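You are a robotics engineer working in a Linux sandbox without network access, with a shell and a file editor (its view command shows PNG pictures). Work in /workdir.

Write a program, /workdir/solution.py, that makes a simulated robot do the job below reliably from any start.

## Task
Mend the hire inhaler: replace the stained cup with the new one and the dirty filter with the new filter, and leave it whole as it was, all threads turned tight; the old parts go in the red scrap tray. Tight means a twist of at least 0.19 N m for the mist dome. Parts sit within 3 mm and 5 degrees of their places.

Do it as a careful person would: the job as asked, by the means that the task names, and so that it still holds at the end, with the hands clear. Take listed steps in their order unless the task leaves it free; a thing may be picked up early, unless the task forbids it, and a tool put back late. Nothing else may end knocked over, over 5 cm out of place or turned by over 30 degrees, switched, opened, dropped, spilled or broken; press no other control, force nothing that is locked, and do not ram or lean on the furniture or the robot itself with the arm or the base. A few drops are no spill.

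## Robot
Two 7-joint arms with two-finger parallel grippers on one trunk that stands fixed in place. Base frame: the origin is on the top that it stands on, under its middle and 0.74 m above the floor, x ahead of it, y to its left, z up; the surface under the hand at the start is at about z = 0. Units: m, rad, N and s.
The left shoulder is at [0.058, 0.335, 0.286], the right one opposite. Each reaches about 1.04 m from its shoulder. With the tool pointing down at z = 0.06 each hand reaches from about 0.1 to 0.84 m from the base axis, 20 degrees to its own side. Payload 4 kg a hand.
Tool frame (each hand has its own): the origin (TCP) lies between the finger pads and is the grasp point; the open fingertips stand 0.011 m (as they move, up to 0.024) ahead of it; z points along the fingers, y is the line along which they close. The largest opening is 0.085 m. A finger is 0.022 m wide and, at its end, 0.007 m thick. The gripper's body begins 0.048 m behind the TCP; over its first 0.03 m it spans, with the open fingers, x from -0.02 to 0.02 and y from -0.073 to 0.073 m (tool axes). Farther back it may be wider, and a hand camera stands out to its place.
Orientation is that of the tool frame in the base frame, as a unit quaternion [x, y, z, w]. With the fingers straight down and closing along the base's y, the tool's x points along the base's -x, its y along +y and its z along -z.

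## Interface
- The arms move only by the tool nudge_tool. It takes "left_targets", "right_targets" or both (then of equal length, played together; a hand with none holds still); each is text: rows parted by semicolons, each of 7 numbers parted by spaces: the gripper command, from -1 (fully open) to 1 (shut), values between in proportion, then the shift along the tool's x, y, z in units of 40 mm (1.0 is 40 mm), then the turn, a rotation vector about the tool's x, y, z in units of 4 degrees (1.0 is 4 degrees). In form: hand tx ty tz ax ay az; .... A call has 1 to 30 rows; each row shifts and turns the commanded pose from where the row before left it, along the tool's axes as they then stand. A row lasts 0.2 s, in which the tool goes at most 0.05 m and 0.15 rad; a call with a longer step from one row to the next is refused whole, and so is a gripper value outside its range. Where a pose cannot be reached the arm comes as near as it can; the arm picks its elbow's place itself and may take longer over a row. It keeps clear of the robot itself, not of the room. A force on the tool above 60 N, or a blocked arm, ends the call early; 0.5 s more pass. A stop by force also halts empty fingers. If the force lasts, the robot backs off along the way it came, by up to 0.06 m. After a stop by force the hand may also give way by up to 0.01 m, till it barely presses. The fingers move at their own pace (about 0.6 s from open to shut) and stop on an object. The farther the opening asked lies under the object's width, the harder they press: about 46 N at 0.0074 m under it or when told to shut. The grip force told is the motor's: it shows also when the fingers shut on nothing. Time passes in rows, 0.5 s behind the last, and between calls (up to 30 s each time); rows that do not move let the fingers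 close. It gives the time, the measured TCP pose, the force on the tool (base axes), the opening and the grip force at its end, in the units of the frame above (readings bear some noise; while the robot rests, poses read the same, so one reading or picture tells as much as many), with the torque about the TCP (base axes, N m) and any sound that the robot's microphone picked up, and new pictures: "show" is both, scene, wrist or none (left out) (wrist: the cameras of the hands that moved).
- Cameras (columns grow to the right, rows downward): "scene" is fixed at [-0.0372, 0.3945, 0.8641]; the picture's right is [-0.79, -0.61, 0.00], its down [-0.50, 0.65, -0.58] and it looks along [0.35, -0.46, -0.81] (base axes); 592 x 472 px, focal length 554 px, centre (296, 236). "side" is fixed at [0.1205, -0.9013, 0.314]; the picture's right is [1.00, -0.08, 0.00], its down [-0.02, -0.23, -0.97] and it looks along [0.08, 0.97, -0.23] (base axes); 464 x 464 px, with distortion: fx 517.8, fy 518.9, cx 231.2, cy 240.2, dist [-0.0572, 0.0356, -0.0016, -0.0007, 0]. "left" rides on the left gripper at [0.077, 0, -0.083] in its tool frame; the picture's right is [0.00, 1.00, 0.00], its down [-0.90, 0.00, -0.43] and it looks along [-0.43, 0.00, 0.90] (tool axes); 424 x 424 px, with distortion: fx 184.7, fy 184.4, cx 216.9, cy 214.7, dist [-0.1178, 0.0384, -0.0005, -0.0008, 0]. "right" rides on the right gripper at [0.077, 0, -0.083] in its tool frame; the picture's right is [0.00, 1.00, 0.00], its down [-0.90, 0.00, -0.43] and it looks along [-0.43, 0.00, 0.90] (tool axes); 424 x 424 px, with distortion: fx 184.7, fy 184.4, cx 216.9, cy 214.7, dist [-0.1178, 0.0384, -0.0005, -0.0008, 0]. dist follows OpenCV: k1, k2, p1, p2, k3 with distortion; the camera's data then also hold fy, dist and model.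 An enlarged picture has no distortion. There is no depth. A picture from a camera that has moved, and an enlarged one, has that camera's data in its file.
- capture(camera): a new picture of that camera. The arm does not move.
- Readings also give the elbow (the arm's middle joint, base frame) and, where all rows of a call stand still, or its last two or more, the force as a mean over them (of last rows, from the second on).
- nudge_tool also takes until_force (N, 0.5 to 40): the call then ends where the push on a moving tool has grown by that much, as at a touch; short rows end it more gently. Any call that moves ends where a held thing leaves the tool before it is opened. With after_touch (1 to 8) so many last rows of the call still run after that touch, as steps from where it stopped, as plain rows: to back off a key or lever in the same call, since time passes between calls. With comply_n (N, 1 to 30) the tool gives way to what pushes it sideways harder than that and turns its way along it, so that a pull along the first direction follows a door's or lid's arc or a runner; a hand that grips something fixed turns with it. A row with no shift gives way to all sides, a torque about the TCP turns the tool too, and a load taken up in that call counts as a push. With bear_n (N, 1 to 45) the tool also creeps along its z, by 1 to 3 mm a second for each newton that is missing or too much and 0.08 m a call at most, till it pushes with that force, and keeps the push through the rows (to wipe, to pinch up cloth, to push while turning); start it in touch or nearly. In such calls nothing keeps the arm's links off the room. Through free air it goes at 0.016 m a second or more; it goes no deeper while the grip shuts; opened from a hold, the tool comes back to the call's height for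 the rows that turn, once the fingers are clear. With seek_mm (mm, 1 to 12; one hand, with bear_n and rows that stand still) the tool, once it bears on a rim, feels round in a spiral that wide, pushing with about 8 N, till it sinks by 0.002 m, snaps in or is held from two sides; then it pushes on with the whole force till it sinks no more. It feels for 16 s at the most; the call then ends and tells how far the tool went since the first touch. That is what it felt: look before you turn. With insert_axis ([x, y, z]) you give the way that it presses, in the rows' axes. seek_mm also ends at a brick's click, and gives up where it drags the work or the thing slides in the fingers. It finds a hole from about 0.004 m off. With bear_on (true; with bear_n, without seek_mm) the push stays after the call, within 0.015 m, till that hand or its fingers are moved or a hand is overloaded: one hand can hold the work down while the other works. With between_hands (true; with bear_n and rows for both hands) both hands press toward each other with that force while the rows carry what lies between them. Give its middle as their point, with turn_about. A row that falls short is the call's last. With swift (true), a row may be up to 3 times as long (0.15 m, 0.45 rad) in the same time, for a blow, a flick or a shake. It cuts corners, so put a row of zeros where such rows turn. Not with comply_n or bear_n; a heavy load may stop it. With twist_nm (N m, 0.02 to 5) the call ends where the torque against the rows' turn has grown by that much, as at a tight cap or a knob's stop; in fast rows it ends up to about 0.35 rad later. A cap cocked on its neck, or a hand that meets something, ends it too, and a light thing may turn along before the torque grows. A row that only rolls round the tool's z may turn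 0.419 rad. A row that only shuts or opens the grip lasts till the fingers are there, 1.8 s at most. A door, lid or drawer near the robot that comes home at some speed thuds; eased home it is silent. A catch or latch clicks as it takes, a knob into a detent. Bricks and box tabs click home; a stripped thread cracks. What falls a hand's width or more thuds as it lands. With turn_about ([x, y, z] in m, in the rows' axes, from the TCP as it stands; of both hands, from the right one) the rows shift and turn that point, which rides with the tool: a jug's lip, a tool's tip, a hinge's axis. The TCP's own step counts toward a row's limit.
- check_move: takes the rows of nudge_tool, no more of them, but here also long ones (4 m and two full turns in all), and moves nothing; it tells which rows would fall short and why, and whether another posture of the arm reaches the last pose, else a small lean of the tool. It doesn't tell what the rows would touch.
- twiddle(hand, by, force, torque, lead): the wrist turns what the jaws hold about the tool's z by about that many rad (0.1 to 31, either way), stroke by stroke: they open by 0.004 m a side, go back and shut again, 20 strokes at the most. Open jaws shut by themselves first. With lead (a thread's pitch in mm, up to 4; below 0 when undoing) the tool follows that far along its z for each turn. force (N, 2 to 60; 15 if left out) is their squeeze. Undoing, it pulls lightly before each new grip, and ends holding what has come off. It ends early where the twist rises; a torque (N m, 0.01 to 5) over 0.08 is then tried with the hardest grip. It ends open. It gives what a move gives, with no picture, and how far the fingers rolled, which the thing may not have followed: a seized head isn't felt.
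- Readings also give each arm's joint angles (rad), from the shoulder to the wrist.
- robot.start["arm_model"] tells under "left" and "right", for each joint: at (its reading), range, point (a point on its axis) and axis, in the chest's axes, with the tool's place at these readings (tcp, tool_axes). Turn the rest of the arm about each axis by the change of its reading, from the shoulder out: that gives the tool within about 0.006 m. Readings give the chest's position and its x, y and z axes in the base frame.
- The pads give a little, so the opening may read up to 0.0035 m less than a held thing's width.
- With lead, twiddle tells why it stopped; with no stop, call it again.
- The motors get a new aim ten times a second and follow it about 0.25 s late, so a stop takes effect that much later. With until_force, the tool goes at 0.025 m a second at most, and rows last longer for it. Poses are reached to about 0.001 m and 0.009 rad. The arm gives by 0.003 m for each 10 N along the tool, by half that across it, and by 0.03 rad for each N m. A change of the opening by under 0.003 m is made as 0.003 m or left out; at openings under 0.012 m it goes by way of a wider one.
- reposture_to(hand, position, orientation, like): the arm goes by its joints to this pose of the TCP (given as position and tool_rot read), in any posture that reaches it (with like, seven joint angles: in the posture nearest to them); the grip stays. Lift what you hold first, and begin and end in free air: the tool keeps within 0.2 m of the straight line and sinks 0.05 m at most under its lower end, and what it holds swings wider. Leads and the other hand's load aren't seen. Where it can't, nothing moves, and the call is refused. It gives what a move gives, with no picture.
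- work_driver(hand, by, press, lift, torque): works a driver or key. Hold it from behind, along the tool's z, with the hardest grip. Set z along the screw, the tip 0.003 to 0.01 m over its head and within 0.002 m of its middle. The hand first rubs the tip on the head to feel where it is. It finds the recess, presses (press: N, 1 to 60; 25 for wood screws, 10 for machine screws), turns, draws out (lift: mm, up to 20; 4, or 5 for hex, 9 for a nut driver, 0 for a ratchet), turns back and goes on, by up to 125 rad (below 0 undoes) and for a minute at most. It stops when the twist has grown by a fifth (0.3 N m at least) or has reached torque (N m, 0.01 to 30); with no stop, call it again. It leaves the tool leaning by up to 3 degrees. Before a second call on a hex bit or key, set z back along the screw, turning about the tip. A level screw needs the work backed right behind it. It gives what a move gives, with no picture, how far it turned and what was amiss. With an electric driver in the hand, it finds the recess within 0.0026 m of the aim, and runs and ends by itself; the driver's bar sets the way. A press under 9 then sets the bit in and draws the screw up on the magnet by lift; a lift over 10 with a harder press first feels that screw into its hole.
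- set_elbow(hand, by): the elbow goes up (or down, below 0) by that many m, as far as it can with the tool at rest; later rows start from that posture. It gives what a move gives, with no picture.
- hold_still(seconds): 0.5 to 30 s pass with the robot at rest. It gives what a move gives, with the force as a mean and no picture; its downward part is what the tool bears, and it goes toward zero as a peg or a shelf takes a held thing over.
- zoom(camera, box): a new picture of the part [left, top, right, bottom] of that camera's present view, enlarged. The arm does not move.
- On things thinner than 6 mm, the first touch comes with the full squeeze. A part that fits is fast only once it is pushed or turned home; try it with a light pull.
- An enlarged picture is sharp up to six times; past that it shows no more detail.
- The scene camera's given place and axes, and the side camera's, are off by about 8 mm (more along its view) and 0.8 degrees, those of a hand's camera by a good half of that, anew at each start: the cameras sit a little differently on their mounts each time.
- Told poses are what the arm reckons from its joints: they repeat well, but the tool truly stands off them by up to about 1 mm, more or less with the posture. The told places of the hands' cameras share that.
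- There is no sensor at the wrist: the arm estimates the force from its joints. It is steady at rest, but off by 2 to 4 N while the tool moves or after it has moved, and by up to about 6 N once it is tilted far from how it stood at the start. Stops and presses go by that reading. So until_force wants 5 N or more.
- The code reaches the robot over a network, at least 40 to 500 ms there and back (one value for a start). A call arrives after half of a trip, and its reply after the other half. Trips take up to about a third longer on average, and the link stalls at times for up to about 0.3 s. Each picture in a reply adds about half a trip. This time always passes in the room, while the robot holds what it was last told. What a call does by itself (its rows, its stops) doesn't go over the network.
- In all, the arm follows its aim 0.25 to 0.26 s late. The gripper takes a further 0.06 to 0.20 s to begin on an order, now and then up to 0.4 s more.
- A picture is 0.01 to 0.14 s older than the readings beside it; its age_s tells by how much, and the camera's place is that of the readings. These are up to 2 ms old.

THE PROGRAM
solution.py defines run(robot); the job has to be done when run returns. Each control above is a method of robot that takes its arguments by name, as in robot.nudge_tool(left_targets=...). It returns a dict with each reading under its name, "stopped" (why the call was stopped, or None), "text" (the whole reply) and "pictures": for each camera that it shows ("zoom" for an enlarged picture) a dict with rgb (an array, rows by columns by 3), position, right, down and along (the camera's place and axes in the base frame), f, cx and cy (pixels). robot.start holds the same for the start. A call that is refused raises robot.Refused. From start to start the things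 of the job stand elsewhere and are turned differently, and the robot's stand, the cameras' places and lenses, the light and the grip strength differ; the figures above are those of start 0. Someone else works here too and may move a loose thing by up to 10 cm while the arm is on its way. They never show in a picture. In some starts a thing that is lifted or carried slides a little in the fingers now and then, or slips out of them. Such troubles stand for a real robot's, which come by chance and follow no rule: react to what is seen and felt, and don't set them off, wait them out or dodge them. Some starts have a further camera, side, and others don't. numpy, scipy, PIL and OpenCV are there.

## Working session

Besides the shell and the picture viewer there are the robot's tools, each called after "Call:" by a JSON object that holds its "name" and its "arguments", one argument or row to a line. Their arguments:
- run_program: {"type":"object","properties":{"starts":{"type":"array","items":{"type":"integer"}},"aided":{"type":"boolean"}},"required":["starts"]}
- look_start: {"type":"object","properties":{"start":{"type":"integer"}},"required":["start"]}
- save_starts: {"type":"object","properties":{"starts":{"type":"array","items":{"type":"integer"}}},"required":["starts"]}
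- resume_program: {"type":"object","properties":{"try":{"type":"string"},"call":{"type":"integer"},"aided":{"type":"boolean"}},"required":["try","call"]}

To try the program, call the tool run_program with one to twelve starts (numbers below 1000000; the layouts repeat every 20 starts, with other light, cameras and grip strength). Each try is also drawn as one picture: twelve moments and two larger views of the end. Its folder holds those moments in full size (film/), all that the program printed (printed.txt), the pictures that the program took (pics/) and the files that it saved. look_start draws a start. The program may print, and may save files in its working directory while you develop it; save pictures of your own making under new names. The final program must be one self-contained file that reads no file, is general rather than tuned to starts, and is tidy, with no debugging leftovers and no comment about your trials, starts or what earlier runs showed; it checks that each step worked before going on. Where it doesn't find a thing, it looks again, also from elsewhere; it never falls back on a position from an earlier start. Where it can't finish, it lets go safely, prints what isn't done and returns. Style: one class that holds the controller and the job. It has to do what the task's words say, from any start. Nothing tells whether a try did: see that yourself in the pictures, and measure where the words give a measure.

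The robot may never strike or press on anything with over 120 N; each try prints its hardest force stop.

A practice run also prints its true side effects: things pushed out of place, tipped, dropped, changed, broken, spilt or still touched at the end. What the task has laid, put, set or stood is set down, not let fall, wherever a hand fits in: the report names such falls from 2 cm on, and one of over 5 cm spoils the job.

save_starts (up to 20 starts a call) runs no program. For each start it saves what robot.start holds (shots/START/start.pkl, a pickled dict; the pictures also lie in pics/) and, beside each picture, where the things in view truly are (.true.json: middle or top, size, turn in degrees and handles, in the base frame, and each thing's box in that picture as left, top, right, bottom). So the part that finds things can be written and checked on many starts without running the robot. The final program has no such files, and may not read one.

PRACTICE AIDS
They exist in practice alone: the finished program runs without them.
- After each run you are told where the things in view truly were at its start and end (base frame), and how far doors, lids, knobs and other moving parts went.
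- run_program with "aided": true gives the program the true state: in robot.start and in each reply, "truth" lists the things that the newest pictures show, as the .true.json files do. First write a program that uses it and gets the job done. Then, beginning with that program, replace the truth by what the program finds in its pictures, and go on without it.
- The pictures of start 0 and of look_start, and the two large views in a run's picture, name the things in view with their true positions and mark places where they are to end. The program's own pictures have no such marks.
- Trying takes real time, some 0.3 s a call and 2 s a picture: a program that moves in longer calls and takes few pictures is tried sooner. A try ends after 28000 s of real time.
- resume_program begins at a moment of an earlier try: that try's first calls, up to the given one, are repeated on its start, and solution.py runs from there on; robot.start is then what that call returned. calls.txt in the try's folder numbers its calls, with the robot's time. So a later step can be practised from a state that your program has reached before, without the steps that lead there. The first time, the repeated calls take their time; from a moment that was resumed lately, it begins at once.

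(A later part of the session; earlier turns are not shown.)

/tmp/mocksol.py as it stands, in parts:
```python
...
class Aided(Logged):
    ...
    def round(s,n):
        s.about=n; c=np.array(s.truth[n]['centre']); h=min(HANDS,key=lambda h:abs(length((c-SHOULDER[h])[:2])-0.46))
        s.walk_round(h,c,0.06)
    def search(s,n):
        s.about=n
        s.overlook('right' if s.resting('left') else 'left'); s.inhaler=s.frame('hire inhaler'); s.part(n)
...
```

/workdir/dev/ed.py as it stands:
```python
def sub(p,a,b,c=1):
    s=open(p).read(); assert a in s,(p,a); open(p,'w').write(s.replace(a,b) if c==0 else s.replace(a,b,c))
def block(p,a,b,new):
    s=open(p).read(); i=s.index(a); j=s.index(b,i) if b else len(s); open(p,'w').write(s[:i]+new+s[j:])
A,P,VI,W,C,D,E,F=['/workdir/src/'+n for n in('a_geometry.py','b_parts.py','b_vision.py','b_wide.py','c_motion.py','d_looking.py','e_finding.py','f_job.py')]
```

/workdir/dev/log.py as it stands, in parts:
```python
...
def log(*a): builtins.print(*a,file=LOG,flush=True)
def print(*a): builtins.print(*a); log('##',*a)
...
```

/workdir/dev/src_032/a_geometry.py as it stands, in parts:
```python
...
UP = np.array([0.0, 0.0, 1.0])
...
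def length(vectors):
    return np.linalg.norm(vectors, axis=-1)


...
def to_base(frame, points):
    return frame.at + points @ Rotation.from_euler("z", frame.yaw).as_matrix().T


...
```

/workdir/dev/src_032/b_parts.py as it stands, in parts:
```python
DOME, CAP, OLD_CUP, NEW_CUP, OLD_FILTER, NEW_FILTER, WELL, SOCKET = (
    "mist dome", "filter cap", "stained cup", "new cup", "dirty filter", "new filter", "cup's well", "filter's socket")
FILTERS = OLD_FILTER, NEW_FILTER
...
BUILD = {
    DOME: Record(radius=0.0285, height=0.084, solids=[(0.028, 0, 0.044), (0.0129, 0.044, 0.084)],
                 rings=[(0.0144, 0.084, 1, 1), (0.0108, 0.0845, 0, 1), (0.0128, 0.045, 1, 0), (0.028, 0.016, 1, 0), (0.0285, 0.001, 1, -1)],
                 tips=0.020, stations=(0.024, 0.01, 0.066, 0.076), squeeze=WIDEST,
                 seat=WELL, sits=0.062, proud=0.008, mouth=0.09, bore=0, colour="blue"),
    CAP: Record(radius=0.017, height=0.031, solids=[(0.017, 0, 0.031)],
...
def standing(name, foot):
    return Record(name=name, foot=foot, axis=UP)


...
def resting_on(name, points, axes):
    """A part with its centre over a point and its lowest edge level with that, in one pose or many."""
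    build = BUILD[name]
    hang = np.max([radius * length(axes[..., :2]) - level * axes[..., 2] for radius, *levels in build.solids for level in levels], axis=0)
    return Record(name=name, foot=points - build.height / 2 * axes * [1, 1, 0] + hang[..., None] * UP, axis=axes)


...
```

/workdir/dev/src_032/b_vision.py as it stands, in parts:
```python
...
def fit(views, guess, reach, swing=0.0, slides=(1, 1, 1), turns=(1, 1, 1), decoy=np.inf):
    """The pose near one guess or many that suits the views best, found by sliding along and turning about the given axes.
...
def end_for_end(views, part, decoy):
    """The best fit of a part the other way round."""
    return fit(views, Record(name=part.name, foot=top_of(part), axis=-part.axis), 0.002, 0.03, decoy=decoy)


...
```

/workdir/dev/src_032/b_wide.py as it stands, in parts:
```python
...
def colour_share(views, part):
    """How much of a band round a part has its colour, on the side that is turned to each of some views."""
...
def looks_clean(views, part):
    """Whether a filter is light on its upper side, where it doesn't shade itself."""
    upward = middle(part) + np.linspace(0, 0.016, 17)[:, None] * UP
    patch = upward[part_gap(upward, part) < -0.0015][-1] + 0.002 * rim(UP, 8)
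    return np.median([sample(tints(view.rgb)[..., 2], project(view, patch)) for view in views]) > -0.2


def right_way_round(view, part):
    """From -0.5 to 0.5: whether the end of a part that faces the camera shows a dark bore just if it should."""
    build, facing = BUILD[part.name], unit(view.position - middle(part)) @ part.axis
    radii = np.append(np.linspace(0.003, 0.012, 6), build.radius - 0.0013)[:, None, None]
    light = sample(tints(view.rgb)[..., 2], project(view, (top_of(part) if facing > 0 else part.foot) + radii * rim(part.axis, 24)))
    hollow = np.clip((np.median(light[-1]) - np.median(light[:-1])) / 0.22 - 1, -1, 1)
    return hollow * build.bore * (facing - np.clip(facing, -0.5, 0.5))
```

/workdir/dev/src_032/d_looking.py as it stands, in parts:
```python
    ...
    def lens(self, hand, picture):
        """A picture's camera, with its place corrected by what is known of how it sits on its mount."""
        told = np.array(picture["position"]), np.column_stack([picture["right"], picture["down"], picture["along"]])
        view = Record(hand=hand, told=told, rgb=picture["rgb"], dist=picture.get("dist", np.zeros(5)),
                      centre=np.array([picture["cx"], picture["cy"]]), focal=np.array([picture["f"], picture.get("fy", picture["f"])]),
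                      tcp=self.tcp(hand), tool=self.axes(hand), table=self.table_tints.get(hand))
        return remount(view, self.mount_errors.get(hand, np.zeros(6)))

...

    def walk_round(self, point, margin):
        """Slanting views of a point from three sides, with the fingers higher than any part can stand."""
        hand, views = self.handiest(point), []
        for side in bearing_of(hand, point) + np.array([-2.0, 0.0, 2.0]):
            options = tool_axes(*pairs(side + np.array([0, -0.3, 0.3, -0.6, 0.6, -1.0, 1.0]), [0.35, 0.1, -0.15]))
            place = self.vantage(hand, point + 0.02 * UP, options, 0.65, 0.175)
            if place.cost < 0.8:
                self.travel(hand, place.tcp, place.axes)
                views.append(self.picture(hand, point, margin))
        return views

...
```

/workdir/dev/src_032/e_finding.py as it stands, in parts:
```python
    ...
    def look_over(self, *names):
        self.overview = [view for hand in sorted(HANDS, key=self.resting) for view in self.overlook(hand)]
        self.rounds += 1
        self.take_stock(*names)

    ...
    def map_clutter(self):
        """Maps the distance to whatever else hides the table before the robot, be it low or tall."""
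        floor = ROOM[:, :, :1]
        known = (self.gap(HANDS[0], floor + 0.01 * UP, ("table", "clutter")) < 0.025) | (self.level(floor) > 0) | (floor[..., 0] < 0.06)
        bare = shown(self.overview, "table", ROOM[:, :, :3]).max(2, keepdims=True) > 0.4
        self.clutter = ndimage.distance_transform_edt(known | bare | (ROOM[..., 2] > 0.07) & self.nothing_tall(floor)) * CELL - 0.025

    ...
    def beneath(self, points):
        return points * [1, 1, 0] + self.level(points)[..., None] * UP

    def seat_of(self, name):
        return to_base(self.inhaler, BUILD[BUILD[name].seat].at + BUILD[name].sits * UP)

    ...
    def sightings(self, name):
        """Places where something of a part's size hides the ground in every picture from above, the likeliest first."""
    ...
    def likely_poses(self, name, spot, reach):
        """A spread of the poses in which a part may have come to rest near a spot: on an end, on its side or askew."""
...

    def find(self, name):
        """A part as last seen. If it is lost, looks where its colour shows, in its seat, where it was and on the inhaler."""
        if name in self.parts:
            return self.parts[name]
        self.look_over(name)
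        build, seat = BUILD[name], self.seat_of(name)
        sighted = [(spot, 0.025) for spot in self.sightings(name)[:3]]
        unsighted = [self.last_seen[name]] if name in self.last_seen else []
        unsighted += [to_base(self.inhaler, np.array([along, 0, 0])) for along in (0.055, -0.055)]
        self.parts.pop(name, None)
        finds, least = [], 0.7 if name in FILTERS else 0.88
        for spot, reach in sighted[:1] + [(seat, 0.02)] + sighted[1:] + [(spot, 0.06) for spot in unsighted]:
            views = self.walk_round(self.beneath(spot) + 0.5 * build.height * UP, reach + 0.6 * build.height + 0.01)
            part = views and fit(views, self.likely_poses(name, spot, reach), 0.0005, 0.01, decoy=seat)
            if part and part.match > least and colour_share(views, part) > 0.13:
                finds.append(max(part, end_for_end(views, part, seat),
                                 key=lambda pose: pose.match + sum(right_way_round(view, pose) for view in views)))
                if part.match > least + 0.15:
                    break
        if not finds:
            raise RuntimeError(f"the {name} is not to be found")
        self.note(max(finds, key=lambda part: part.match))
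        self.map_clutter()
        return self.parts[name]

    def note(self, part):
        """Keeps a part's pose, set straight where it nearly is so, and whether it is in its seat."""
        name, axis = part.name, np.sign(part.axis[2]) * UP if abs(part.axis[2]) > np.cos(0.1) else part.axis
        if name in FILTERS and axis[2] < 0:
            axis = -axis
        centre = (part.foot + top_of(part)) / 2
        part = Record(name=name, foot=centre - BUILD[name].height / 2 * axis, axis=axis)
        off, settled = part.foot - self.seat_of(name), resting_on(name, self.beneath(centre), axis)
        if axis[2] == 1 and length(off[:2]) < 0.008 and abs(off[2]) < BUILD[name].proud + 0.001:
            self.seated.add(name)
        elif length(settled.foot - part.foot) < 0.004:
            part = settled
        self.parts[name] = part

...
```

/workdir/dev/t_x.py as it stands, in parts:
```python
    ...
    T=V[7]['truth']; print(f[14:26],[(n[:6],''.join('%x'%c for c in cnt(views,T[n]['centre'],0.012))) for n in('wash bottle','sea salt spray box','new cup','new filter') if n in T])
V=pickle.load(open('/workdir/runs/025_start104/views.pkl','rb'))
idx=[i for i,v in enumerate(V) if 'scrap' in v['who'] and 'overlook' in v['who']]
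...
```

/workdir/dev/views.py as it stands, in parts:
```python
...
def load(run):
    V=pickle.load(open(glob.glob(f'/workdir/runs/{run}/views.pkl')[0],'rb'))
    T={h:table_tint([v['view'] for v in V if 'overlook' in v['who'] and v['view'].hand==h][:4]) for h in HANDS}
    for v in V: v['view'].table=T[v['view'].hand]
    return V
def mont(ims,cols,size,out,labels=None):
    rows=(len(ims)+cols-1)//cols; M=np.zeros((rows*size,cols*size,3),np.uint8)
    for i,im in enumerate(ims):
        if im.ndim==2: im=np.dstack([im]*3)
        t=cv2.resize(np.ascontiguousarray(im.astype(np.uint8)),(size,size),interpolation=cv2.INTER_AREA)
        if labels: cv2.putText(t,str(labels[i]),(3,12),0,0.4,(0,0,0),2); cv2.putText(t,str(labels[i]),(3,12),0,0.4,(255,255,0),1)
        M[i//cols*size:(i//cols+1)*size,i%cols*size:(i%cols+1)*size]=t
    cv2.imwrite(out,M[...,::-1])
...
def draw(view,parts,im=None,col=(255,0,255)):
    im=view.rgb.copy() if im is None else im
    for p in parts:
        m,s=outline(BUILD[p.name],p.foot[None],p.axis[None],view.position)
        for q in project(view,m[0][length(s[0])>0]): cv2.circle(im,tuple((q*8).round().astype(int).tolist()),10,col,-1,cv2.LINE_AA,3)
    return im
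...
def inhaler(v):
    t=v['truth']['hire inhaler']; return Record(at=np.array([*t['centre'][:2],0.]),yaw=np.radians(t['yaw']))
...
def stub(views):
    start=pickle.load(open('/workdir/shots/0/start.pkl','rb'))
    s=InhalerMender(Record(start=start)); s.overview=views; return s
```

View /workdir/pics/m138.png

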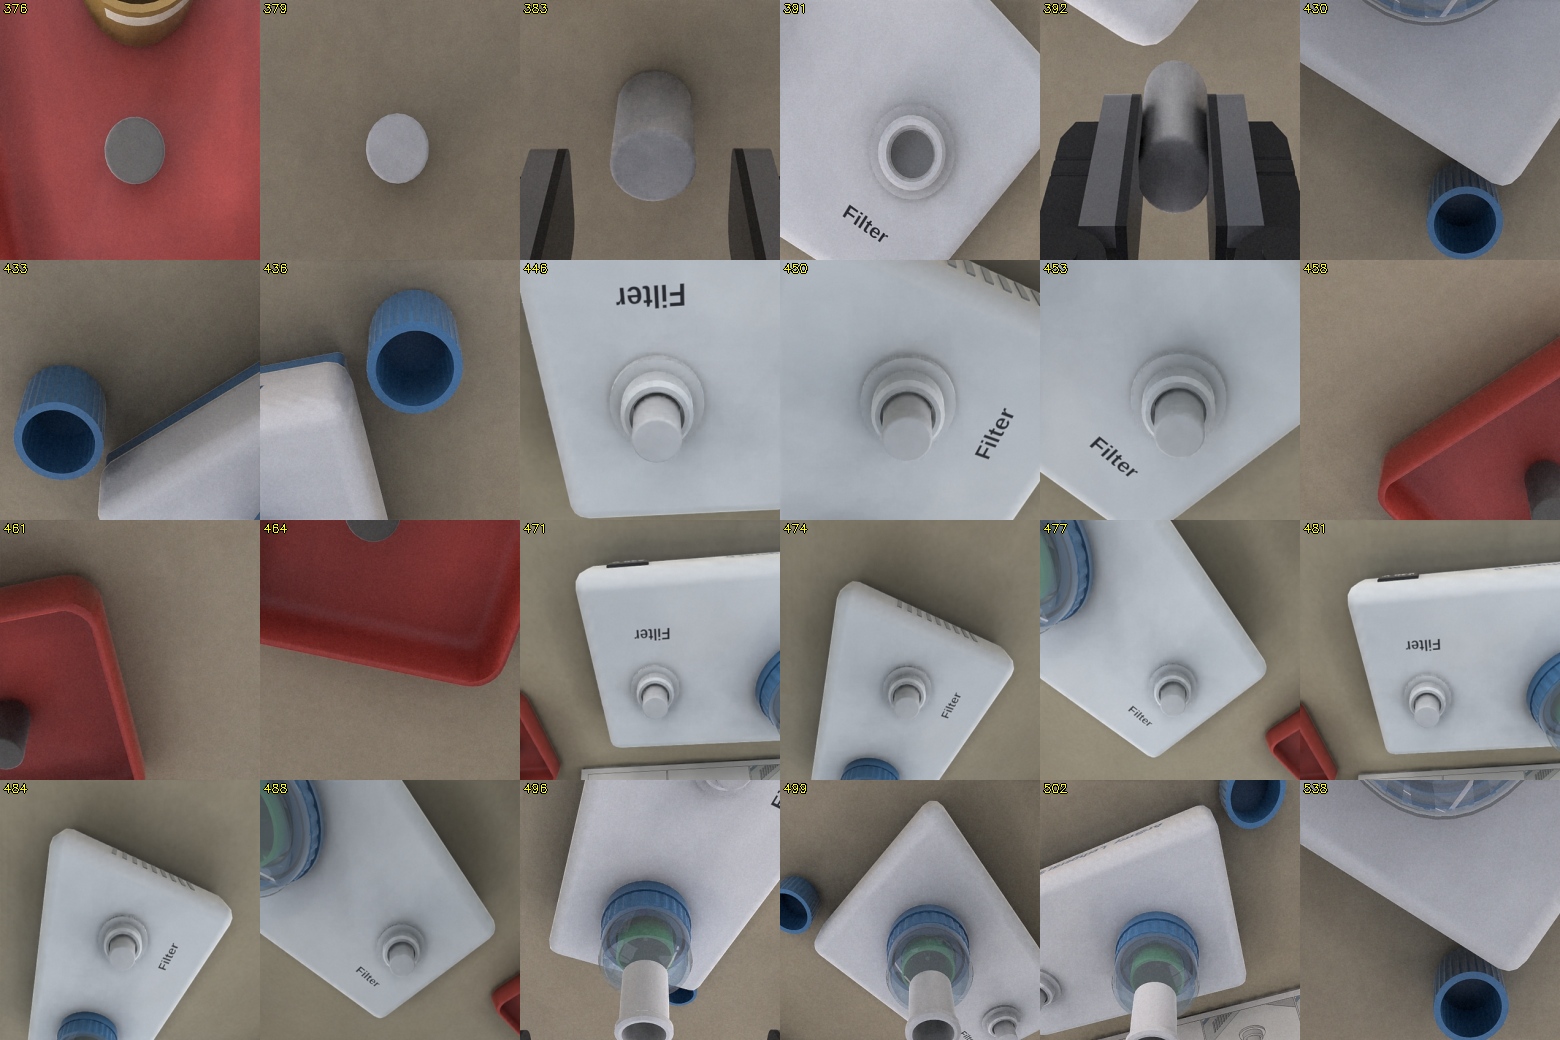

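```bash
cd /workdir/dev && cat > t_seat.py <<'E'
from views import *
import json,re
V=pickle.load(open('/workdir/runs/033_start138/views.pkl','rb'))
err={}
for l,h in zip([l for l in open('/workdir/runs/033_start138/log.txt') if l.startswith('   CAL')],[v['view'].hand for v in V if 'calibrate' in v['who']][::9]):
    err[h]=np.array(eval(re.search(r'\[[^]]*\]',l)[0]))/1e3
T={v['view'].hand:v['view'].table for v in V[10:]}
s=stub(None); s.inhaler,s.tray=V[-1]['inhaler'],V[-1]['tray']; s.mount_errors=err; s.table_tints=T
def view(n,h):
    p=json.load(open(f'/workdir/runs/032_start138/pics/{n}_zoom.json')); p['rgb']=cv2.imread(f'/workdir/runs/032_start138/pics/{n}_zoom.png')[...,::-1].copy(); return s.lens(h,p)
name=NEW_FILTER; seat=s.seat_of(name); ims=[]
sets=[[view(n,'left') for n in ns] for ns in ([446,450,453],[551,554,557],[671,674,677],[471,474,477],[481,484,488])]
pickle.dump((sets,s.inhaler,s.tray),open('/tmp/seat138.pkl','wb'))
for views in sets:
    p=fit(views,s.likely_poses(name,seat,0.02),0.0005,0.01,decoy=seat)
    q=fit(views,standing(name,seat),0.001,slides=(1,1,0))
    print('free %.2f'%p.match,(p.foot-seat)*1e3,p.axis,'seat %.2f'%q.match,(q.foot-seat)*1e3,'share %.2f'%colour_share(views,q),looks_clean(views,q))
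    ims+=[draw(v,[q]) for v in views]
mont(ims,6,260,'/workdir/pics/m138b.png')
E
OMP_NUM_THREADS=1 python3 t_seat.py
```

```text
free 0.51 [ 2.14  0.18 -0.02] [-0.07 -0.    1.  ] seat 0.71 [0.94 0.37 0.  ] share 0.64 True
free 0.48 [4.62 1.61 0.28] [-0.16 -0.05  0.99] seat 0.71 [0.93 0.36 0.  ] share 0.62 True
free 0.50 [ 0.03  0.2  27.57] [ 0.16  0.03 -0.99] seat 0.70 [0.7 0.2 0. ] share 0.66 True
free 0.52 [ 1.3  -0.01 -1.31] [-0.05  0.    1.  ] seat 0.71 [0.7  0.19 0.  ] share 0.76 True
free 0.52 [ 1.34  0.03 -1.33] [-0.04 -0.    1.  ] seat 0.72 [ 0.79 -0.12  0.  ] share 0.72 True
```

```bash
cd /workdir/dev && cat > t_seat2.py <<'E'
from views import *
import re
out=[]
for f in sorted(glob.glob('/workdir/runs/0[23]*/log.txt'))[int(sys.argv[1])::2]:
    if 'walk_round' not in open(f).read() or f<'/workdir/runs/025' or not os.path.exists(f.replace('log.txt','views.pkl')): continue
    run=f.split('/')[-2]; V=pickle.load(open(f.replace('log.txt','views.pkl'),'rb')); groups=[]
    for i,v in enumerate(V):
        if 'walk_round' in v['who']:
            if groups and groups[-1][-1]==i-1 and np.allclose(V[i-1]['points'],v['points']): groups[-1].append(i)
            else: groups.append([i])
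    for g in groups:
        v=V[g[-1]]; s=stub(None); s.inhaler,s.tray=v['inhaler'],v['tray']
        for n in (NEW_FILTER,NEW_CUP):
            if length((v['points']-s.seat_of(n))[:2])<0.012:
                out.append(dict(run=run,g=g,views=[V[i]['view'] for i in g],seat=BUILD[n].seat,inhaler=s.inhaler,tray=s.tray,truth=v['truth'],who=v['who'],seated=v['seated'],parts=v['parts']))
    del V
pickle.dump(out,open(f'/tmp/seatviews{sys.argv[1]}.pkl','wb')); print(len(out))
E
(OMP_NUM_THREADS=1 python3 t_seat2.py 0 & OMP_NUM_THREADS=1 python3 t_seat2.py 1; wait)
cat > t_seat3.py <<'E'
from views import *
G=sum((pickle.load(open(f'/tmp/seatviews{k}.pkl','rb')) for k in (0,1)),[])
for g in G[int(sys.argv[1])::2]:
    s=stub(None); s.inhaler,s.tray=g['inhaler'],g['tray']; line=''
    names=(NEW_FILTER,CAP) if g['seat']==SOCKET else (NEW_CUP,DOME)
    there=[n for n,t in g['truth'].items() if n in BUILD and length((t['centre']-s.seat_of(names[0]))[:2])<0.01]
    for n in names:
        q=fit(g['views'],standing(n,s.seat_of(n)),0.001,slides=(1,1,0)); line+=' %s %.2f sh %.2f |'%(n,q.match,colour_share(g['views'],q))
    print(g['run'],g['g'][0],len(g['g']),line,there if g['truth'] else ('?',[n for n in g['seated'] if BUILD[n].seat==g['seat']]),flush=True)
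E
(OMP_NUM_THREADS=1 python3 t_seat3.py 0 > /tmp/a0 & OMP_NUM_THREADS=1 python3 t_seat3.py 1 > /tmp/a1; wait); sort -k4,5 -k6,6n /tmp/a0 /tmp/a1
```

```text
59
57
025_start104 101 3  new cup 0.25 sh 0.00 | mist dome 0.24 sh 0.96 | []
025_start104 130 3  new cup 0.26 sh 0.00 | mist dome 0.22 sh 0.95 | []
025_start104 156 3  new cup 0.26 sh 0.00 | mist dome 0.23 sh 0.95 | []
025_start104 52 3  new cup 0.26 sh 0.00 | mist dome 0.22 sh 0.95 | []
025_start104 78 3  new cup 0.27 sh 0.00 | mist dome 0.23 sh 0.95 | []
031_start206 52 3  new cup 0.29 sh 0.00 | mist dome 0.28 sh 0.93 | []
031_start209 52 3  new cup 0.29 sh 0.00 | mist dome 0.24 sh 0.96 | []
031_start213 52 3  new cup 0.30 sh 0.00 | mist dome 0.23 sh 0.77 | []
028_start116 52 3  new cup 0.32 sh 0.00 | mist dome 0.25 sh 0.71 | []
025_start104 168 3  new cup 0.34 sh 0.00 | mist dome 0.33 sh 0.97 | []
026_start103 52 3  new cup 0.36 sh 0.00 | mist dome 0.31 sh 0.78 | []
028_start103 52 3  new cup 0.37 sh 0.00 | mist dome 0.33 sh 0.81 | []
026_start111 69 3  new cup 0.38 sh 0.00 | mist dome 0.32 sh 0.78 | []
025_start104 142 3  new cup 0.48 sh 0.00 | mist dome 0.33 sh 0.95 | []
025_start104 87 3  new cup 0.48 sh 0.00 | mist dome 0.34 sh 0.97 | []
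025_start104 116 3  new cup 0.50 sh 0.00 | mist dome 0.35 sh 0.97 | []
025_start104 64 3  new cup 0.50 sh 0.00 | mist dome 0.36 sh 0.82 | []
031_start211 205 3  new cup 0.63 sh 0.25 | mist dome 0.85 sh 0.91 | ['new cup', 'mist dome']
026_start100 152 3  new cup 0.66 sh 0.15 | mist dome 0.96 sh 0.90 | ['new cup', 'new filter', 'mist dome']
031_start211 176 3  new cup 0.66 sh 0.26 | mist dome 0.93 sh 0.91 | ['new cup', 'mist dome']
031_start211 147 3  new cup 0.68 sh 0.26 | mist dome 0.83 sh 0.84 | ['new cup', 'mist dome']
031_start211 260 3  new cup 0.68 sh 0.26 | mist dome 0.92 sh 0.89 | ['new cup', 'mist dome']
031_start211 118 3  new cup 0.69 sh 0.27 | mist dome 0.90 sh 0.88 | ['new cup', 'mist dome']
031_start211 234 3  new cup 0.69 sh 0.26 | mist dome 0.84 sh 0.86 | ['new cup', 'mist dome']
031_start211 289 3  new cup 0.70 sh 0.28 | mist dome 0.92 sh 0.89 | ['new cup', 'mist dome']
026_start104 157 3  new cup 1.62 sh 0.96 | mist dome 0.31 sh 0.97 | ['new cup']
026_start111 36 3  new cup 1.64 sh 0.00 | mist dome 0.33 sh 0.94 | ['stained cup']
026_start110 110 3  new cup 1.67 sh 0.93 | mist dome 0.41 sh 0.98 | ['new cup']
026_start110 174 3  new cup 1.67 sh 0.92 | mist dome 0.41 sh 0.98 | ['new cup']
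026_start110 124 3  new cup 1.68 sh 0.91 | mist dome 0.40 sh 0.98 | ['new cup']
026_start110 138 3  new cup 1.69 sh 0.93 | mist dome 0.40 sh 0.97 | ['new cup']
026_start110 152 3  new cup 1.69 sh 0.92 | mist dome 0.42 sh 0.98 | ['new cup']
026_start110 36 3  new cup 1.76 sh 0.00 | mist dome 0.39 sh 0.96 | ['stained cup']
026_start110 45 3  new cup 1.88 sh 0.00 | mist dome 0.47 sh 0.98 | ['stained cup']
025_start104 84 3  new filter 0.18 sh 0.00 | filter cap 1.52 sh 0.97 | ['filter cap']
026_start106 101 3  new filter 0.21 sh 0.01 | filter cap 0.24 sh 0.00 | ['filter cap']
028_start108 120 3  new filter 0.21 sh 0.00 | filter cap 0.21 sh 0.00 | []
028_start108 145 3  new filter 0.21 sh 0.01 | filter cap 0.23 sh 0.00 | []
028_start108 171 3  new filter 0.21 sh 0.01 | filter cap 0.21 sh 0.00 | []
028_start108 197 3  new filter 0.21 sh 0.01 | filter cap 0.21 sh 0.00 | []
028_start108 223 3  new filter 0.21 sh 0.00 | filter cap 0.21 sh 0.00 | []
028_start108 249 3  new filter 0.21 sh 0.00 | filter cap 0.23 sh 0.00 | []
028_start108 91 3  new filter 0.21 sh 0.01 | filter cap 0.22 sh 0.00 | []
026_start100 43 3  new filter 0.23 sh 0.00 | filter cap 0.32 sh 0.67 | ['dirty filter']
028_start117 154 3  new filter 0.23 sh 0.02 | filter cap 0.25 sh 0.00 | []
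028_start117 257 3  new filter 0.23 sh 0.02 | filter cap 0.25 sh 0.00 | []
028_start117 98 3  new filter 0.23 sh 0.02 | filter cap 0.25 sh 0.00 | []
031_start110 107 3  new filter 0.23 sh 0.03 | filter cap 0.21 sh 0.00 | []
031_start110 132 3  new filter 0.23 sh 0.02 | filter cap 0.22 sh 0.00 | []
031_start117 126 3  new filter 0.23 sh 0.01 | filter cap 0.24 sh 0.00 | []
031_start219 101 3  new filter 0.23 sh 0.00 | filter cap 0.24 sh 0.00 | ['dirty filter']
026_start100 143 3  new filter 0.24 sh 0.01 | filter cap 0.24 sh 0.00 | []
026_start100 217 3  new filter 0.24 sh 0.01 | filter cap 0.24 sh 0.00 | []
028_start100 104 3  new filter 0.24 sh 0.02 | filter cap 0.24 sh 0.00 | []
028_start101 104 3  new filter 0.24 sh 0.01 | filter cap 0.26 sh 0.00 | ['filter cap']
028_start117 206 3  new filter 0.24 sh 0.02 | filter cap 0.23 sh 0.00 | []
031_start117 154 3  new filter 0.24 sh 0.02 | filter cap 0.24 sh 0.00 | []
026_start100 194 3  new filter 0.25 sh 0.01 | filter cap 0.24 sh 0.00 | []
026_start100 259 3  new filter 0.25 sh 0.01 | filter cap 0.25 sh 0.00 | []
028_start116 121 3  new filter 0.25 sh 0.02 | filter cap 0.22 sh 0.00 | []
028_start117 129 3  new filter 0.25 sh 0.02 | filter cap 0.24 sh 0.00 | []
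028_start117 232 3  new filter 0.25 sh 0.02 | filter cap 0.25 sh 0.00 | []
031_start202 56 3  new filter 0.25 sh 0.00 | filter cap 0.31 sh 0.96 | ['dirty filter']
031_start206 114 3  new filter 0.25 sh 0.02 | filter cap 0.21 sh 0.00 | []
026_start100 172 3  new filter 0.26 sh 0.01 | filter cap 0.25 sh 0.00 | []
026_start100 236 3  new filter 0.26 sh 0.01 | filter cap 0.25 sh 0.00 | []
028_start117 179 3  new filter 0.26 sh 0.01 | filter cap 0.26 sh 0.00 | []
031_start117 98 3  new filter 0.26 sh 0.02 | filter cap 0.26 sh 0.00 | []
026_start100 281 3  new filter 0.27 sh 0.01 | filter cap 0.24 sh 0.00 | []
028_start100 43 3  new filter 0.27 sh 0.00 | filter cap 1.45 sh 0.91 | ['filter cap']
026_start103 310 3  new filter 0.31 sh 0.04 | filter cap 0.26 sh 0.00 | ['dirty filter']
028_start108 103 3  new filter 0.31 sh 0.00 | filter cap 0.30 sh 0.00 | []
028_start108 180 3  new filter 0.31 sh 0.00 | filter cap 0.31 sh 0.00 | []
028_start108 232 3  new filter 0.31 sh 0.00 | filter cap 0.30 sh 0.00 | []
028_start108 255 3  new filter 0.31 sh 0.01 | filter cap 0.28 sh 0.00 | []
031_start211 161 3  new filter 0.31 sh 0.00 | filter cap 0.28 sh 0.00 | []
031_start211 190 3  new filter 0.31 sh 0.00 | filter cap 0.27 sh 0.00 | []
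031_start211 248 3  new filter 0.31 sh 0.00 | filter cap 0.25 sh 0.00 | []
031_start211 132 3  new filter 0.32 sh 0.00 | filter cap 0.28 sh 0.00 | []
028_start101 84 3  new filter 0.33 sh 0.00 | filter cap 0.36 sh 0.00 | ['filter cap']
028_start108 129 3  new filter 0.34 sh 0.00 | filter cap 0.30 sh 0.00 | []
028_start108 154 3  new filter 0.34 sh 0.00 | filter cap 0.32 sh 0.00 | []
028_start108 206 3  new filter 0.34 sh 0.00 | filter cap 0.30 sh 0.00 | []
031_start207 59 3  new filter 0.35 sh 0.01 | filter cap 0.33 sh 0.66 | ['dirty filter']
031_start211 219 3  new filter 0.35 sh 0.00 | filter cap 0.27 sh 0.00 | []
026_start100 155 3  new filter 0.36 sh 0.01 | filter cap 0.32 sh 0.00 | []
026_start100 178 3  new filter 0.36 sh 0.00 | filter cap 0.33 sh 0.00 | []
031_start211 103 3  new filter 0.36 sh 0.00 | filter cap 0.27 sh 0.00 | []
026_start100 175 3  new filter 0.37 sh 0.00 | filter cap 0.29 sh 0.00 | []
026_start100 293 3  new filter 0.37 sh 0.01 | filter cap 0.33 sh 0.00 | []
026_start100 290 3  new filter 0.38 sh 0.00 | filter cap 0.32 sh 0.00 | []
028_start117 163 3  new filter 0.38 sh 0.01 | filter cap 0.36 sh 0.00 | []
028_start117 215 3  new filter 0.38 sh 0.03 | filter cap 0.36 sh 0.00 | []
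031_start211 274 3  new filter 0.38 sh 0.10 | filter cap 0.26 sh 0.00 | []
026_start100 200 3  new filter 0.39 sh 0.00 | filter cap 0.31 sh 0.00 | []
026_start100 242 3  new filter 0.39 sh 0.00 | filter cap 0.30 sh 0.00 | []
026_start100 265 3  new filter 0.39 sh 0.00 | filter cap 0.30 sh 0.00 | []
028_start117 269 3  new filter 0.39 sh 0.01 | filter cap 0.37 sh 0.00 | []
031_start117 138 3  new filter 0.39 sh 0.01 | filter cap 0.38 sh 0.00 | []
025_start104 165 3  new filter 0.40 sh 0.00 | filter cap 1.57 sh 0.97 | ['filter cap']
026_start110 42 3  new filter 0.40 sh 0.00 | filter cap 1.59 sh 0.94 | ['filter cap']
028_start117 241 3  new filter 0.40 sh 0.02 | filter cap 0.35 sh 0.00 | []
031_start117 166 3  new filter 0.40 sh 0.01 | filter cap 0.36 sh 0.00 | []
025_start104 61 3  new filter 0.41 sh 0.00 | filter cap 1.56 sh 0.96 | ['filter cap']
028_start117 110 3  new filter 0.41 sh 0.02 | filter cap 0.34 sh 0.00 | []
025_start104 113 3  new filter 0.42 sh 0.00 | filter cap 1.56 sh 0.97 | ['filter cap']
025_start104 139 3  new filter 0.42 sh 0.00 | filter cap 1.58 sh 0.97 | ['filter cap']
031_start117 110 3  new filter 0.42 sh 0.01 | filter cap 0.34 sh 0.00 | []
031_start211 257 3  new filter 0.43 sh 0.00 | filter cap 0.36 sh 0.00 | []
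031_start211 115 3  new filter 0.46 sh 0.00 | filter cap 0.38 sh 0.00 | []
031_start211 173 3  new filter 0.46 sh 0.00 | filter cap 0.37 sh 0.00 | []
031_start211 231 3  new filter 0.46 sh 0.00 | filter cap 0.39 sh 0.00 | []
031_start211 202 3  new filter 0.47 sh 0.00 | filter cap 0.36 sh 0.00 | []
031_start211 286 3  new filter 0.47 sh 0.00 | filter cap 0.36 sh 0.00 | []
031_start211 144 3  new filter 0.48 sh 0.00 | filter cap 0.38 sh 0.00 | []
026_start101 84 3  new filter 1.20 sh 0.01 | filter cap 0.30 sh 0.00 | ['dirty filter']
```

```bash
cd /workdir/dev && cat > t_seat3.py <<'E'
from views import *
G=sum((pickle.load(open(f'/tmp/seatviews{k}.pkl','rb')) for k in (0,1)),[])
sets,inh,tray=pickle.load(open('/tmp/seat138.pkl','rb'))
G+=[dict(run='138',g=[0],views=v,seat=SOCKET,inhaler=inh,tray=tray,truth={},seated=[NEW_FILTER]) for v in sets]
for g in G[int(sys.argv[1])::2]:
    s=stub(None); s.inhaler,s.tray=g['inhaler'],g['tray']; line=''
    names=(NEW_FILTER,OLD_FILTER,CAP) if g['seat']==SOCKET else (NEW_CUP,OLD_CUP,DOME)
    there=[n for n,t in g['truth'].items() if n in BUILD and length((t['centre']-s.seat_of(names[0]))[:2])<0.01]
    for n in names:
        q=fit(g['views'],standing(n,s.seat_of(n)+BUILD[n].proud/2*UP),0.002); off=(q.foot-s.seat_of(n))*1e3
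        print(n.replace(' ','_'),'%.2f sh %.2f'%(q.match,colour_share(g['views'],q)),off.round(1),looks_clean(g['views'],q) if n in FILTERS else '',g['run'],g['g'][0],there if g['truth'] else ('?',[n for n in g['seated'] if BUILD[n].seat==g['seat']]),flush=True)
E
(OMP_NUM_THREADS=1 python3 t_seat3.py 0 > /tmp/a0 & OMP_NUM_THREADS=1 python3 t_seat3.py 1 > /tmp/a1; wait); sort -k1,1 -k2,2n /tmp/a0 /tmp/a1 | awk '$2>0.45 && $4>0.1'
```

```text
dirty_filter 0.46 sh 0.62 [-1.5 -1.1 -6.7] False 026_start100 175 []
dirty_filter 0.48 sh 0.61 [-1.2 -2.1 -7. ] False 026_start100 242 []
dirty_filter 0.49 sh 0.66 [-0.3 -0.1 -7.2] False 031_start117 138 []
dirty_filter 0.49 sh 0.70 [-0.3 -1.1 -2.4] False 031_start211 257 []
dirty_filter 0.50 sh 0.67 [-0.4 -0.7 -7.2] False 031_start117 166 []
dirty_filter 0.50 sh 0.91 [ 1.1 -5.   2.5] False 031_start211 286 []
dirty_filter 0.50 sh 0.95 [ 2.  -5.7  3.8] False 031_start211 173 []
dirty_filter 0.51 sh 0.65 [-0.3 -0.8 -7.3] False 031_start117 110 []
dirty_filter 0.51 sh 0.69 [-0.4 -1.  -2.5] False 031_start211 144 []
dirty_filter 0.51 sh 0.71 [-0.3 -1.5 -2.8] False 031_start211 202 []
dirty_filter 0.52 sh 0.66 [-1.2  0.2 -7.3] False 028_start117 241 []
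dirty_filter 0.52 sh 0.67 [-1.7  0.1 -5.6] False 028_start117 163 []
dirty_filter 0.52 sh 0.91 [ 0.9 -4.9  3.1] False 031_start211 231 []
dirty_filter 0.53 sh 0.67 [-0.9  0.3 -7.3] False 028_start117 110 []
dirty_filter 0.53 sh 0.94 [ 1.5 -5.1  3.4] False 031_start211 115 []
dirty_filter 0.54 sh 0.67 [-1.2  0.3 -5.6] False 028_start117 215 []
dirty_filter 0.57 sh 0.46 [ 1.9 -4.  -6.1] False 028_start117 269 []
dirty_filter 0.70 sh 0.30 [ 1.   0.3 -0. ] True 138 0 ('?', ['new filter'])
dirty_filter 0.71 sh 0.25 [ 0.2  0.3 -0.5] True 138 0 ('?', ['new filter'])
dirty_filter 0.73 sh 0.15 [ 0.1  0.  -1. ] True 138 0 ('?', ['new filter'])
dirty_filter 0.73 sh 0.23 [ 0.5  0.1 -1.3] True 138 0 ('?', ['new filter'])
dirty_filter 0.73 sh 0.29 [ 0.9  0.4 -0.3] True 138 0 ('?', ['new filter'])
dirty_filter 1.23 sh 0.93 [ 0.7 -0.5 -0.4] False 026_start101 84 ['dirty filter']
filter_cap 1.46 sh 0.92 [ 0.3 -0.7  0.2]  028_start100 43 ['filter cap']
filter_cap 1.60 sh 0.96 [ 0.1  1.  -0.7]  025_start104 113 ['filter cap']
filter_cap 1.60 sh 0.97 [ 0.   1.2 -0.9]  025_start104 84 ['filter cap']
filter_cap 1.61 sh 0.96 [ 0.2  1.1 -0.8]  025_start104 61 ['filter cap']
filter_cap 1.61 sh 0.97 [ 0.1  1.1 -0.6]  025_start104 139 ['filter cap']
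filter_cap 1.61 sh 0.97 [ 0.1  1.3 -0.7]  025_start104 165 ['filter cap']
filter_cap 1.62 sh 0.92 [-0.  -0.3 -1.2]  026_start110 42 ['filter cap']
mist_dome 0.48 sh 0.98 [-1.1 -0.2 -2.1]  026_start110 45 ['stained cup']
mist_dome 0.89 sh 0.93 [-0.1 -0.6 -0.7]  031_start211 205 ['new cup', 'mist dome']
mist_dome 0.92 sh 0.91 [-0.6  0.  -1. ]  031_start211 147 ['new cup', 'mist dome']
mist_dome 0.96 sh 0.93 [-0.4 -0.1 -0.4]  031_start211 176 ['new cup', 'mist dome']
mist_dome 0.98 sh 0.93 [-0.5 -0.4 -0.7]  031_start211 260 ['new cup', 'mist dome']
mist_dome 0.99 sh 0.92 [-0.1 -0.2 -1. ]  031_start211 234 ['new cup', 'mist dome']
mist_dome 1.01 sh 0.93 [-0.2 -0.4 -0.7]  031_start211 289 ['new cup', 'mist dome']
mist_dome 1.03 sh 0.93 [-0.9 -0.4 -0.7]  026_start100 152 ['new cup', 'new filter', 'mist dome']
mist_dome 1.03 sh 0.94 [-0.3 -0.4 -0.9]  031_start211 118 ['new cup', 'mist dome']
new_cup 0.65 sh 0.26 [ 0.2 -0.9  0.8]  031_start211 205 ['new cup', 'mist dome']
new_cup 0.68 sh 0.15 [-0.9  0.2  0.9]  026_start100 152 ['new cup', 'new filter', 'mist dome']
new_cup 0.68 sh 0.26 [ 0.5 -0.4  0.4]  031_start211 147 ['new cup', 'mist dome']
new_cup 0.68 sh 0.27 [ 0.6 -0.6  0.9]  031_start211 176 ['new cup', 'mist dome']
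new_cup 0.69 sh 0.27 [ 0.5 -0.7  0.2]  031_start211 118 ['new cup', 'mist dome']
new_cup 0.69 sh 0.27 [ 0.6 -0.9  0.6]  031_start211 260 ['new cup', 'mist dome']
new_cup 0.69 sh 0.27 [ 0.9 -0.7  0.3]  031_start211 234 ['new cup', 'mist dome']
new_cup 0.70 sh 0.28 [ 0.6 -0.7  0.2]  031_start211 289 ['new cup', 'mist dome']
new_cup 1.62 sh 0.96 [ 1.3 -0.2  0. ]  026_start104 157 ['new cup']
new_cup 1.68 sh 0.94 [-0.4  0.8  0.4]  026_start110 110 ['new cup']
new_cup 1.69 sh 0.93 [-0.4  0.3  0.5]  026_start110 174 ['new cup']
new_cup 1.70 sh 0.92 [-0.2  0.2  0.5]  026_start110 124 ['new cup']
new_cup 1.70 sh 0.93 [-0.3  0.4  0.5]  026_start110 152 ['new cup']
new_cup 1.71 sh 0.93 [-0.3  0.8  0.5]  026_start110 138 ['new cup']
new_filter 0.48 sh 0.12 [-1.2 -2.1 -7. ] False 026_start100 242 []
new_filter 0.57 sh 0.40 [ 1.9 -4.  -6.1] False 028_start117 269 []
new_filter 0.70 sh 0.62 [ 1.   0.3 -0. ] True 138 0 ('?', ['new filter'])
new_filter 0.71 sh 0.66 [ 0.2  0.3 -0.5] True 138 0 ('?', ['new filter'])
new_filter 0.73 sh 0.63 [ 0.9  0.4 -0.3] True 138 0 ('?', ['new filter'])
new_filter 0.73 sh 0.68 [ 0.5  0.1 -1.3] True 138 0 ('?', ['new filter'])
new_filter 0.73 sh 0.74 [ 0.1  0.  -1. ] True 138 0 ('?', ['new filter'])
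stained_cup 1.68 sh 0.53 [ 1.4 -0.8  0.8]  026_start111 36 ['stained cup']
stained_cup 1.79 sh 0.60 [-0.1 -0.6  0.7]  026_start110 36 ['stained cup']
stained_cup 1.90 sh 0.63 [ 0.3 -0.8  2.2]  026_start110 45 ['stained cup']
```

```bash
cd /workdir/dev && python3 - <<'E'
from ed import *
block(E,"    def find(self, name):","    def note(self, part):",'''    def make_out(self, views, name, spot, reach):
        """A lost part in some views of a spot, or None. Its margin tells how sure that is; in its seat less of it shows."""
        seat = self.seat_of(name)
        seated = fit(views, standing(name, seat + BUILD[name].proud / 2 * UP), 0.002)
        seated.match += 0.12 if self.in_seat(seated) else -1
        part = max(seated, fit(views, self.likely_poses(name, spot, reach), 0.0005, 0.01, decoy=seat), key=lambda pose: pose.match)
        margin = part.match - (0.7 if name in FILTERS else 0.88)
        if margin < 0 or colour_share(views, part) < 0.13 or name in FILTERS and looks_clean(views, part) != (name == NEW_FILTER):
            return None
        part = max(part, end_for_end(views, part, seat), key=lambda pose: pose.match + sum(right_way_round(view, pose) for view in views))
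        return Record(part=part, margin=margin)

    def find(self, name):
        """A part as last seen. If it is lost, looks where its colour shows, in its seat, where it was and on the inhaler."""
        if name in self.parts:
            return self.parts[name]
        self.look_over(name)
        sighted = [(spot, 0.025) for spot in self.sightings(name)[:3]]
        unsighted = [self.last_seen[name]] if name in self.last_seen else []
        unsighted += [to_base(self.inhaler, np.array([along, 0, 0])) for along in (0.055, -0.055)]
        self.parts.pop(name, None)
        finds, height = [], BUILD[name].height
        for spot, reach in sighted[:1] + [(self.seat_of(name), 0.02)] + sighted[1:] + [(spot, 0.06) for spot in unsighted]:
            views = self.walk_round(self.beneath(spot) + 0.5 * height * UP, reach + 0.6 * height + 0.01)
            found = views and self.make_out(views, name, spot, reach)
            if found:
                finds.append(found)
                if found.margin > 0.15 or self.in_seat(found.part):
                    break
        if not finds:
            raise RuntimeError(f"the {name} is not to be found")
        self.note(max(finds, key=lambda found: found.margin).part)
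        self.map_clutter()
        return self.parts[name]

    def in_seat(self, part):
        off = part.foot - self.seat_of(part.name)
        return part.axis[2] == 1 and length(off[:2]) < 0.008 and abs(off[2]) < BUILD[part.name].proud + 0.001

''')
sub(E,'''        off, settled = part.foot - self.seat_of(name), resting_on(name, self.beneath(centre), axis)
        if axis[2] == 1 and length(off[:2]) < 0.008 and abs(off[2]) < BUILD[name].proud + 0.001:
''','''        settled = resting_on(name, self.beneath(centre), axis)
        if self.in_seat(part):
''')
E
cat > t_seat4.py <<'E'
from views import *
sets,inh,tray=pickle.load(open('/tmp/seat138.pkl','rb'))
s=stub(None); s.inhaler,s.tray=inh,tray
for v in sets:
    f=s.make_out(v,NEW_FILTER,s.seat_of(NEW_FILTER),0.02); print(f, f and s.in_seat(f.part))
E
OMP_NUM_THREADS=1 python3 t_seat4.py; cat /workdir/runs/032_start136/printed.txt
```

```text
namespace(part=namespace(name='new filter', foot=array([ 0.32, -0.05,  0.05]), axis=array([0., 0., 1.]), match=np.float64(0.8531429556645642)), margin=np.float64(0.15314295566456426)) True
namespace(part=namespace(name='new filter', foot=array([ 0.32, -0.05,  0.05]), axis=array([0., 0., 1.]), match=np.float64(0.8226999184432483)), margin=np.float64(0.12269991844324835)) True
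namespace(part=namespace(name='new filter', foot=array([ 0.32, -0.05,  0.05]), axis=array([0., 0., 1.]), match=np.float64(0.826426856978414)), margin=np.float64(0.12642685697841405)) True
namespace(part=namespace(name='new filter', foot=array([ 0.32, -0.05,  0.05]), axis=array([0., 0., 1.]), match=np.float64(0.8451568050308641)), margin=np.float64(0.14515680503086414)) True
namespace(part=namespace(name='new filter', foot=array([ 0.32, -0.05,  0.05]), axis=array([0., 0., 1.]), match=np.float64(0.8532167016494935)), margin=np.float64(0.15321670164949353)) True
Trouble: the mist dome slipped out of the fingers.
Trouble: neither hand could get at the mist dome.
Trouble: neither hand could get at the mist dome.
Trouble: neither hand could get at the mist dome.
Trouble: neither hand could get at the mist dome.
Trouble: neither hand could get at the mist dome.
Trouble: neither hand could get at the mist dome.
Trouble: neither hand could get at the mist dome.
Not done: screwing the mist dome on; putting the dirty filter in the tray; fitting the new filter; pressing the filter cap on; a last look at the dirty filter; a last look at the stained cup.
```

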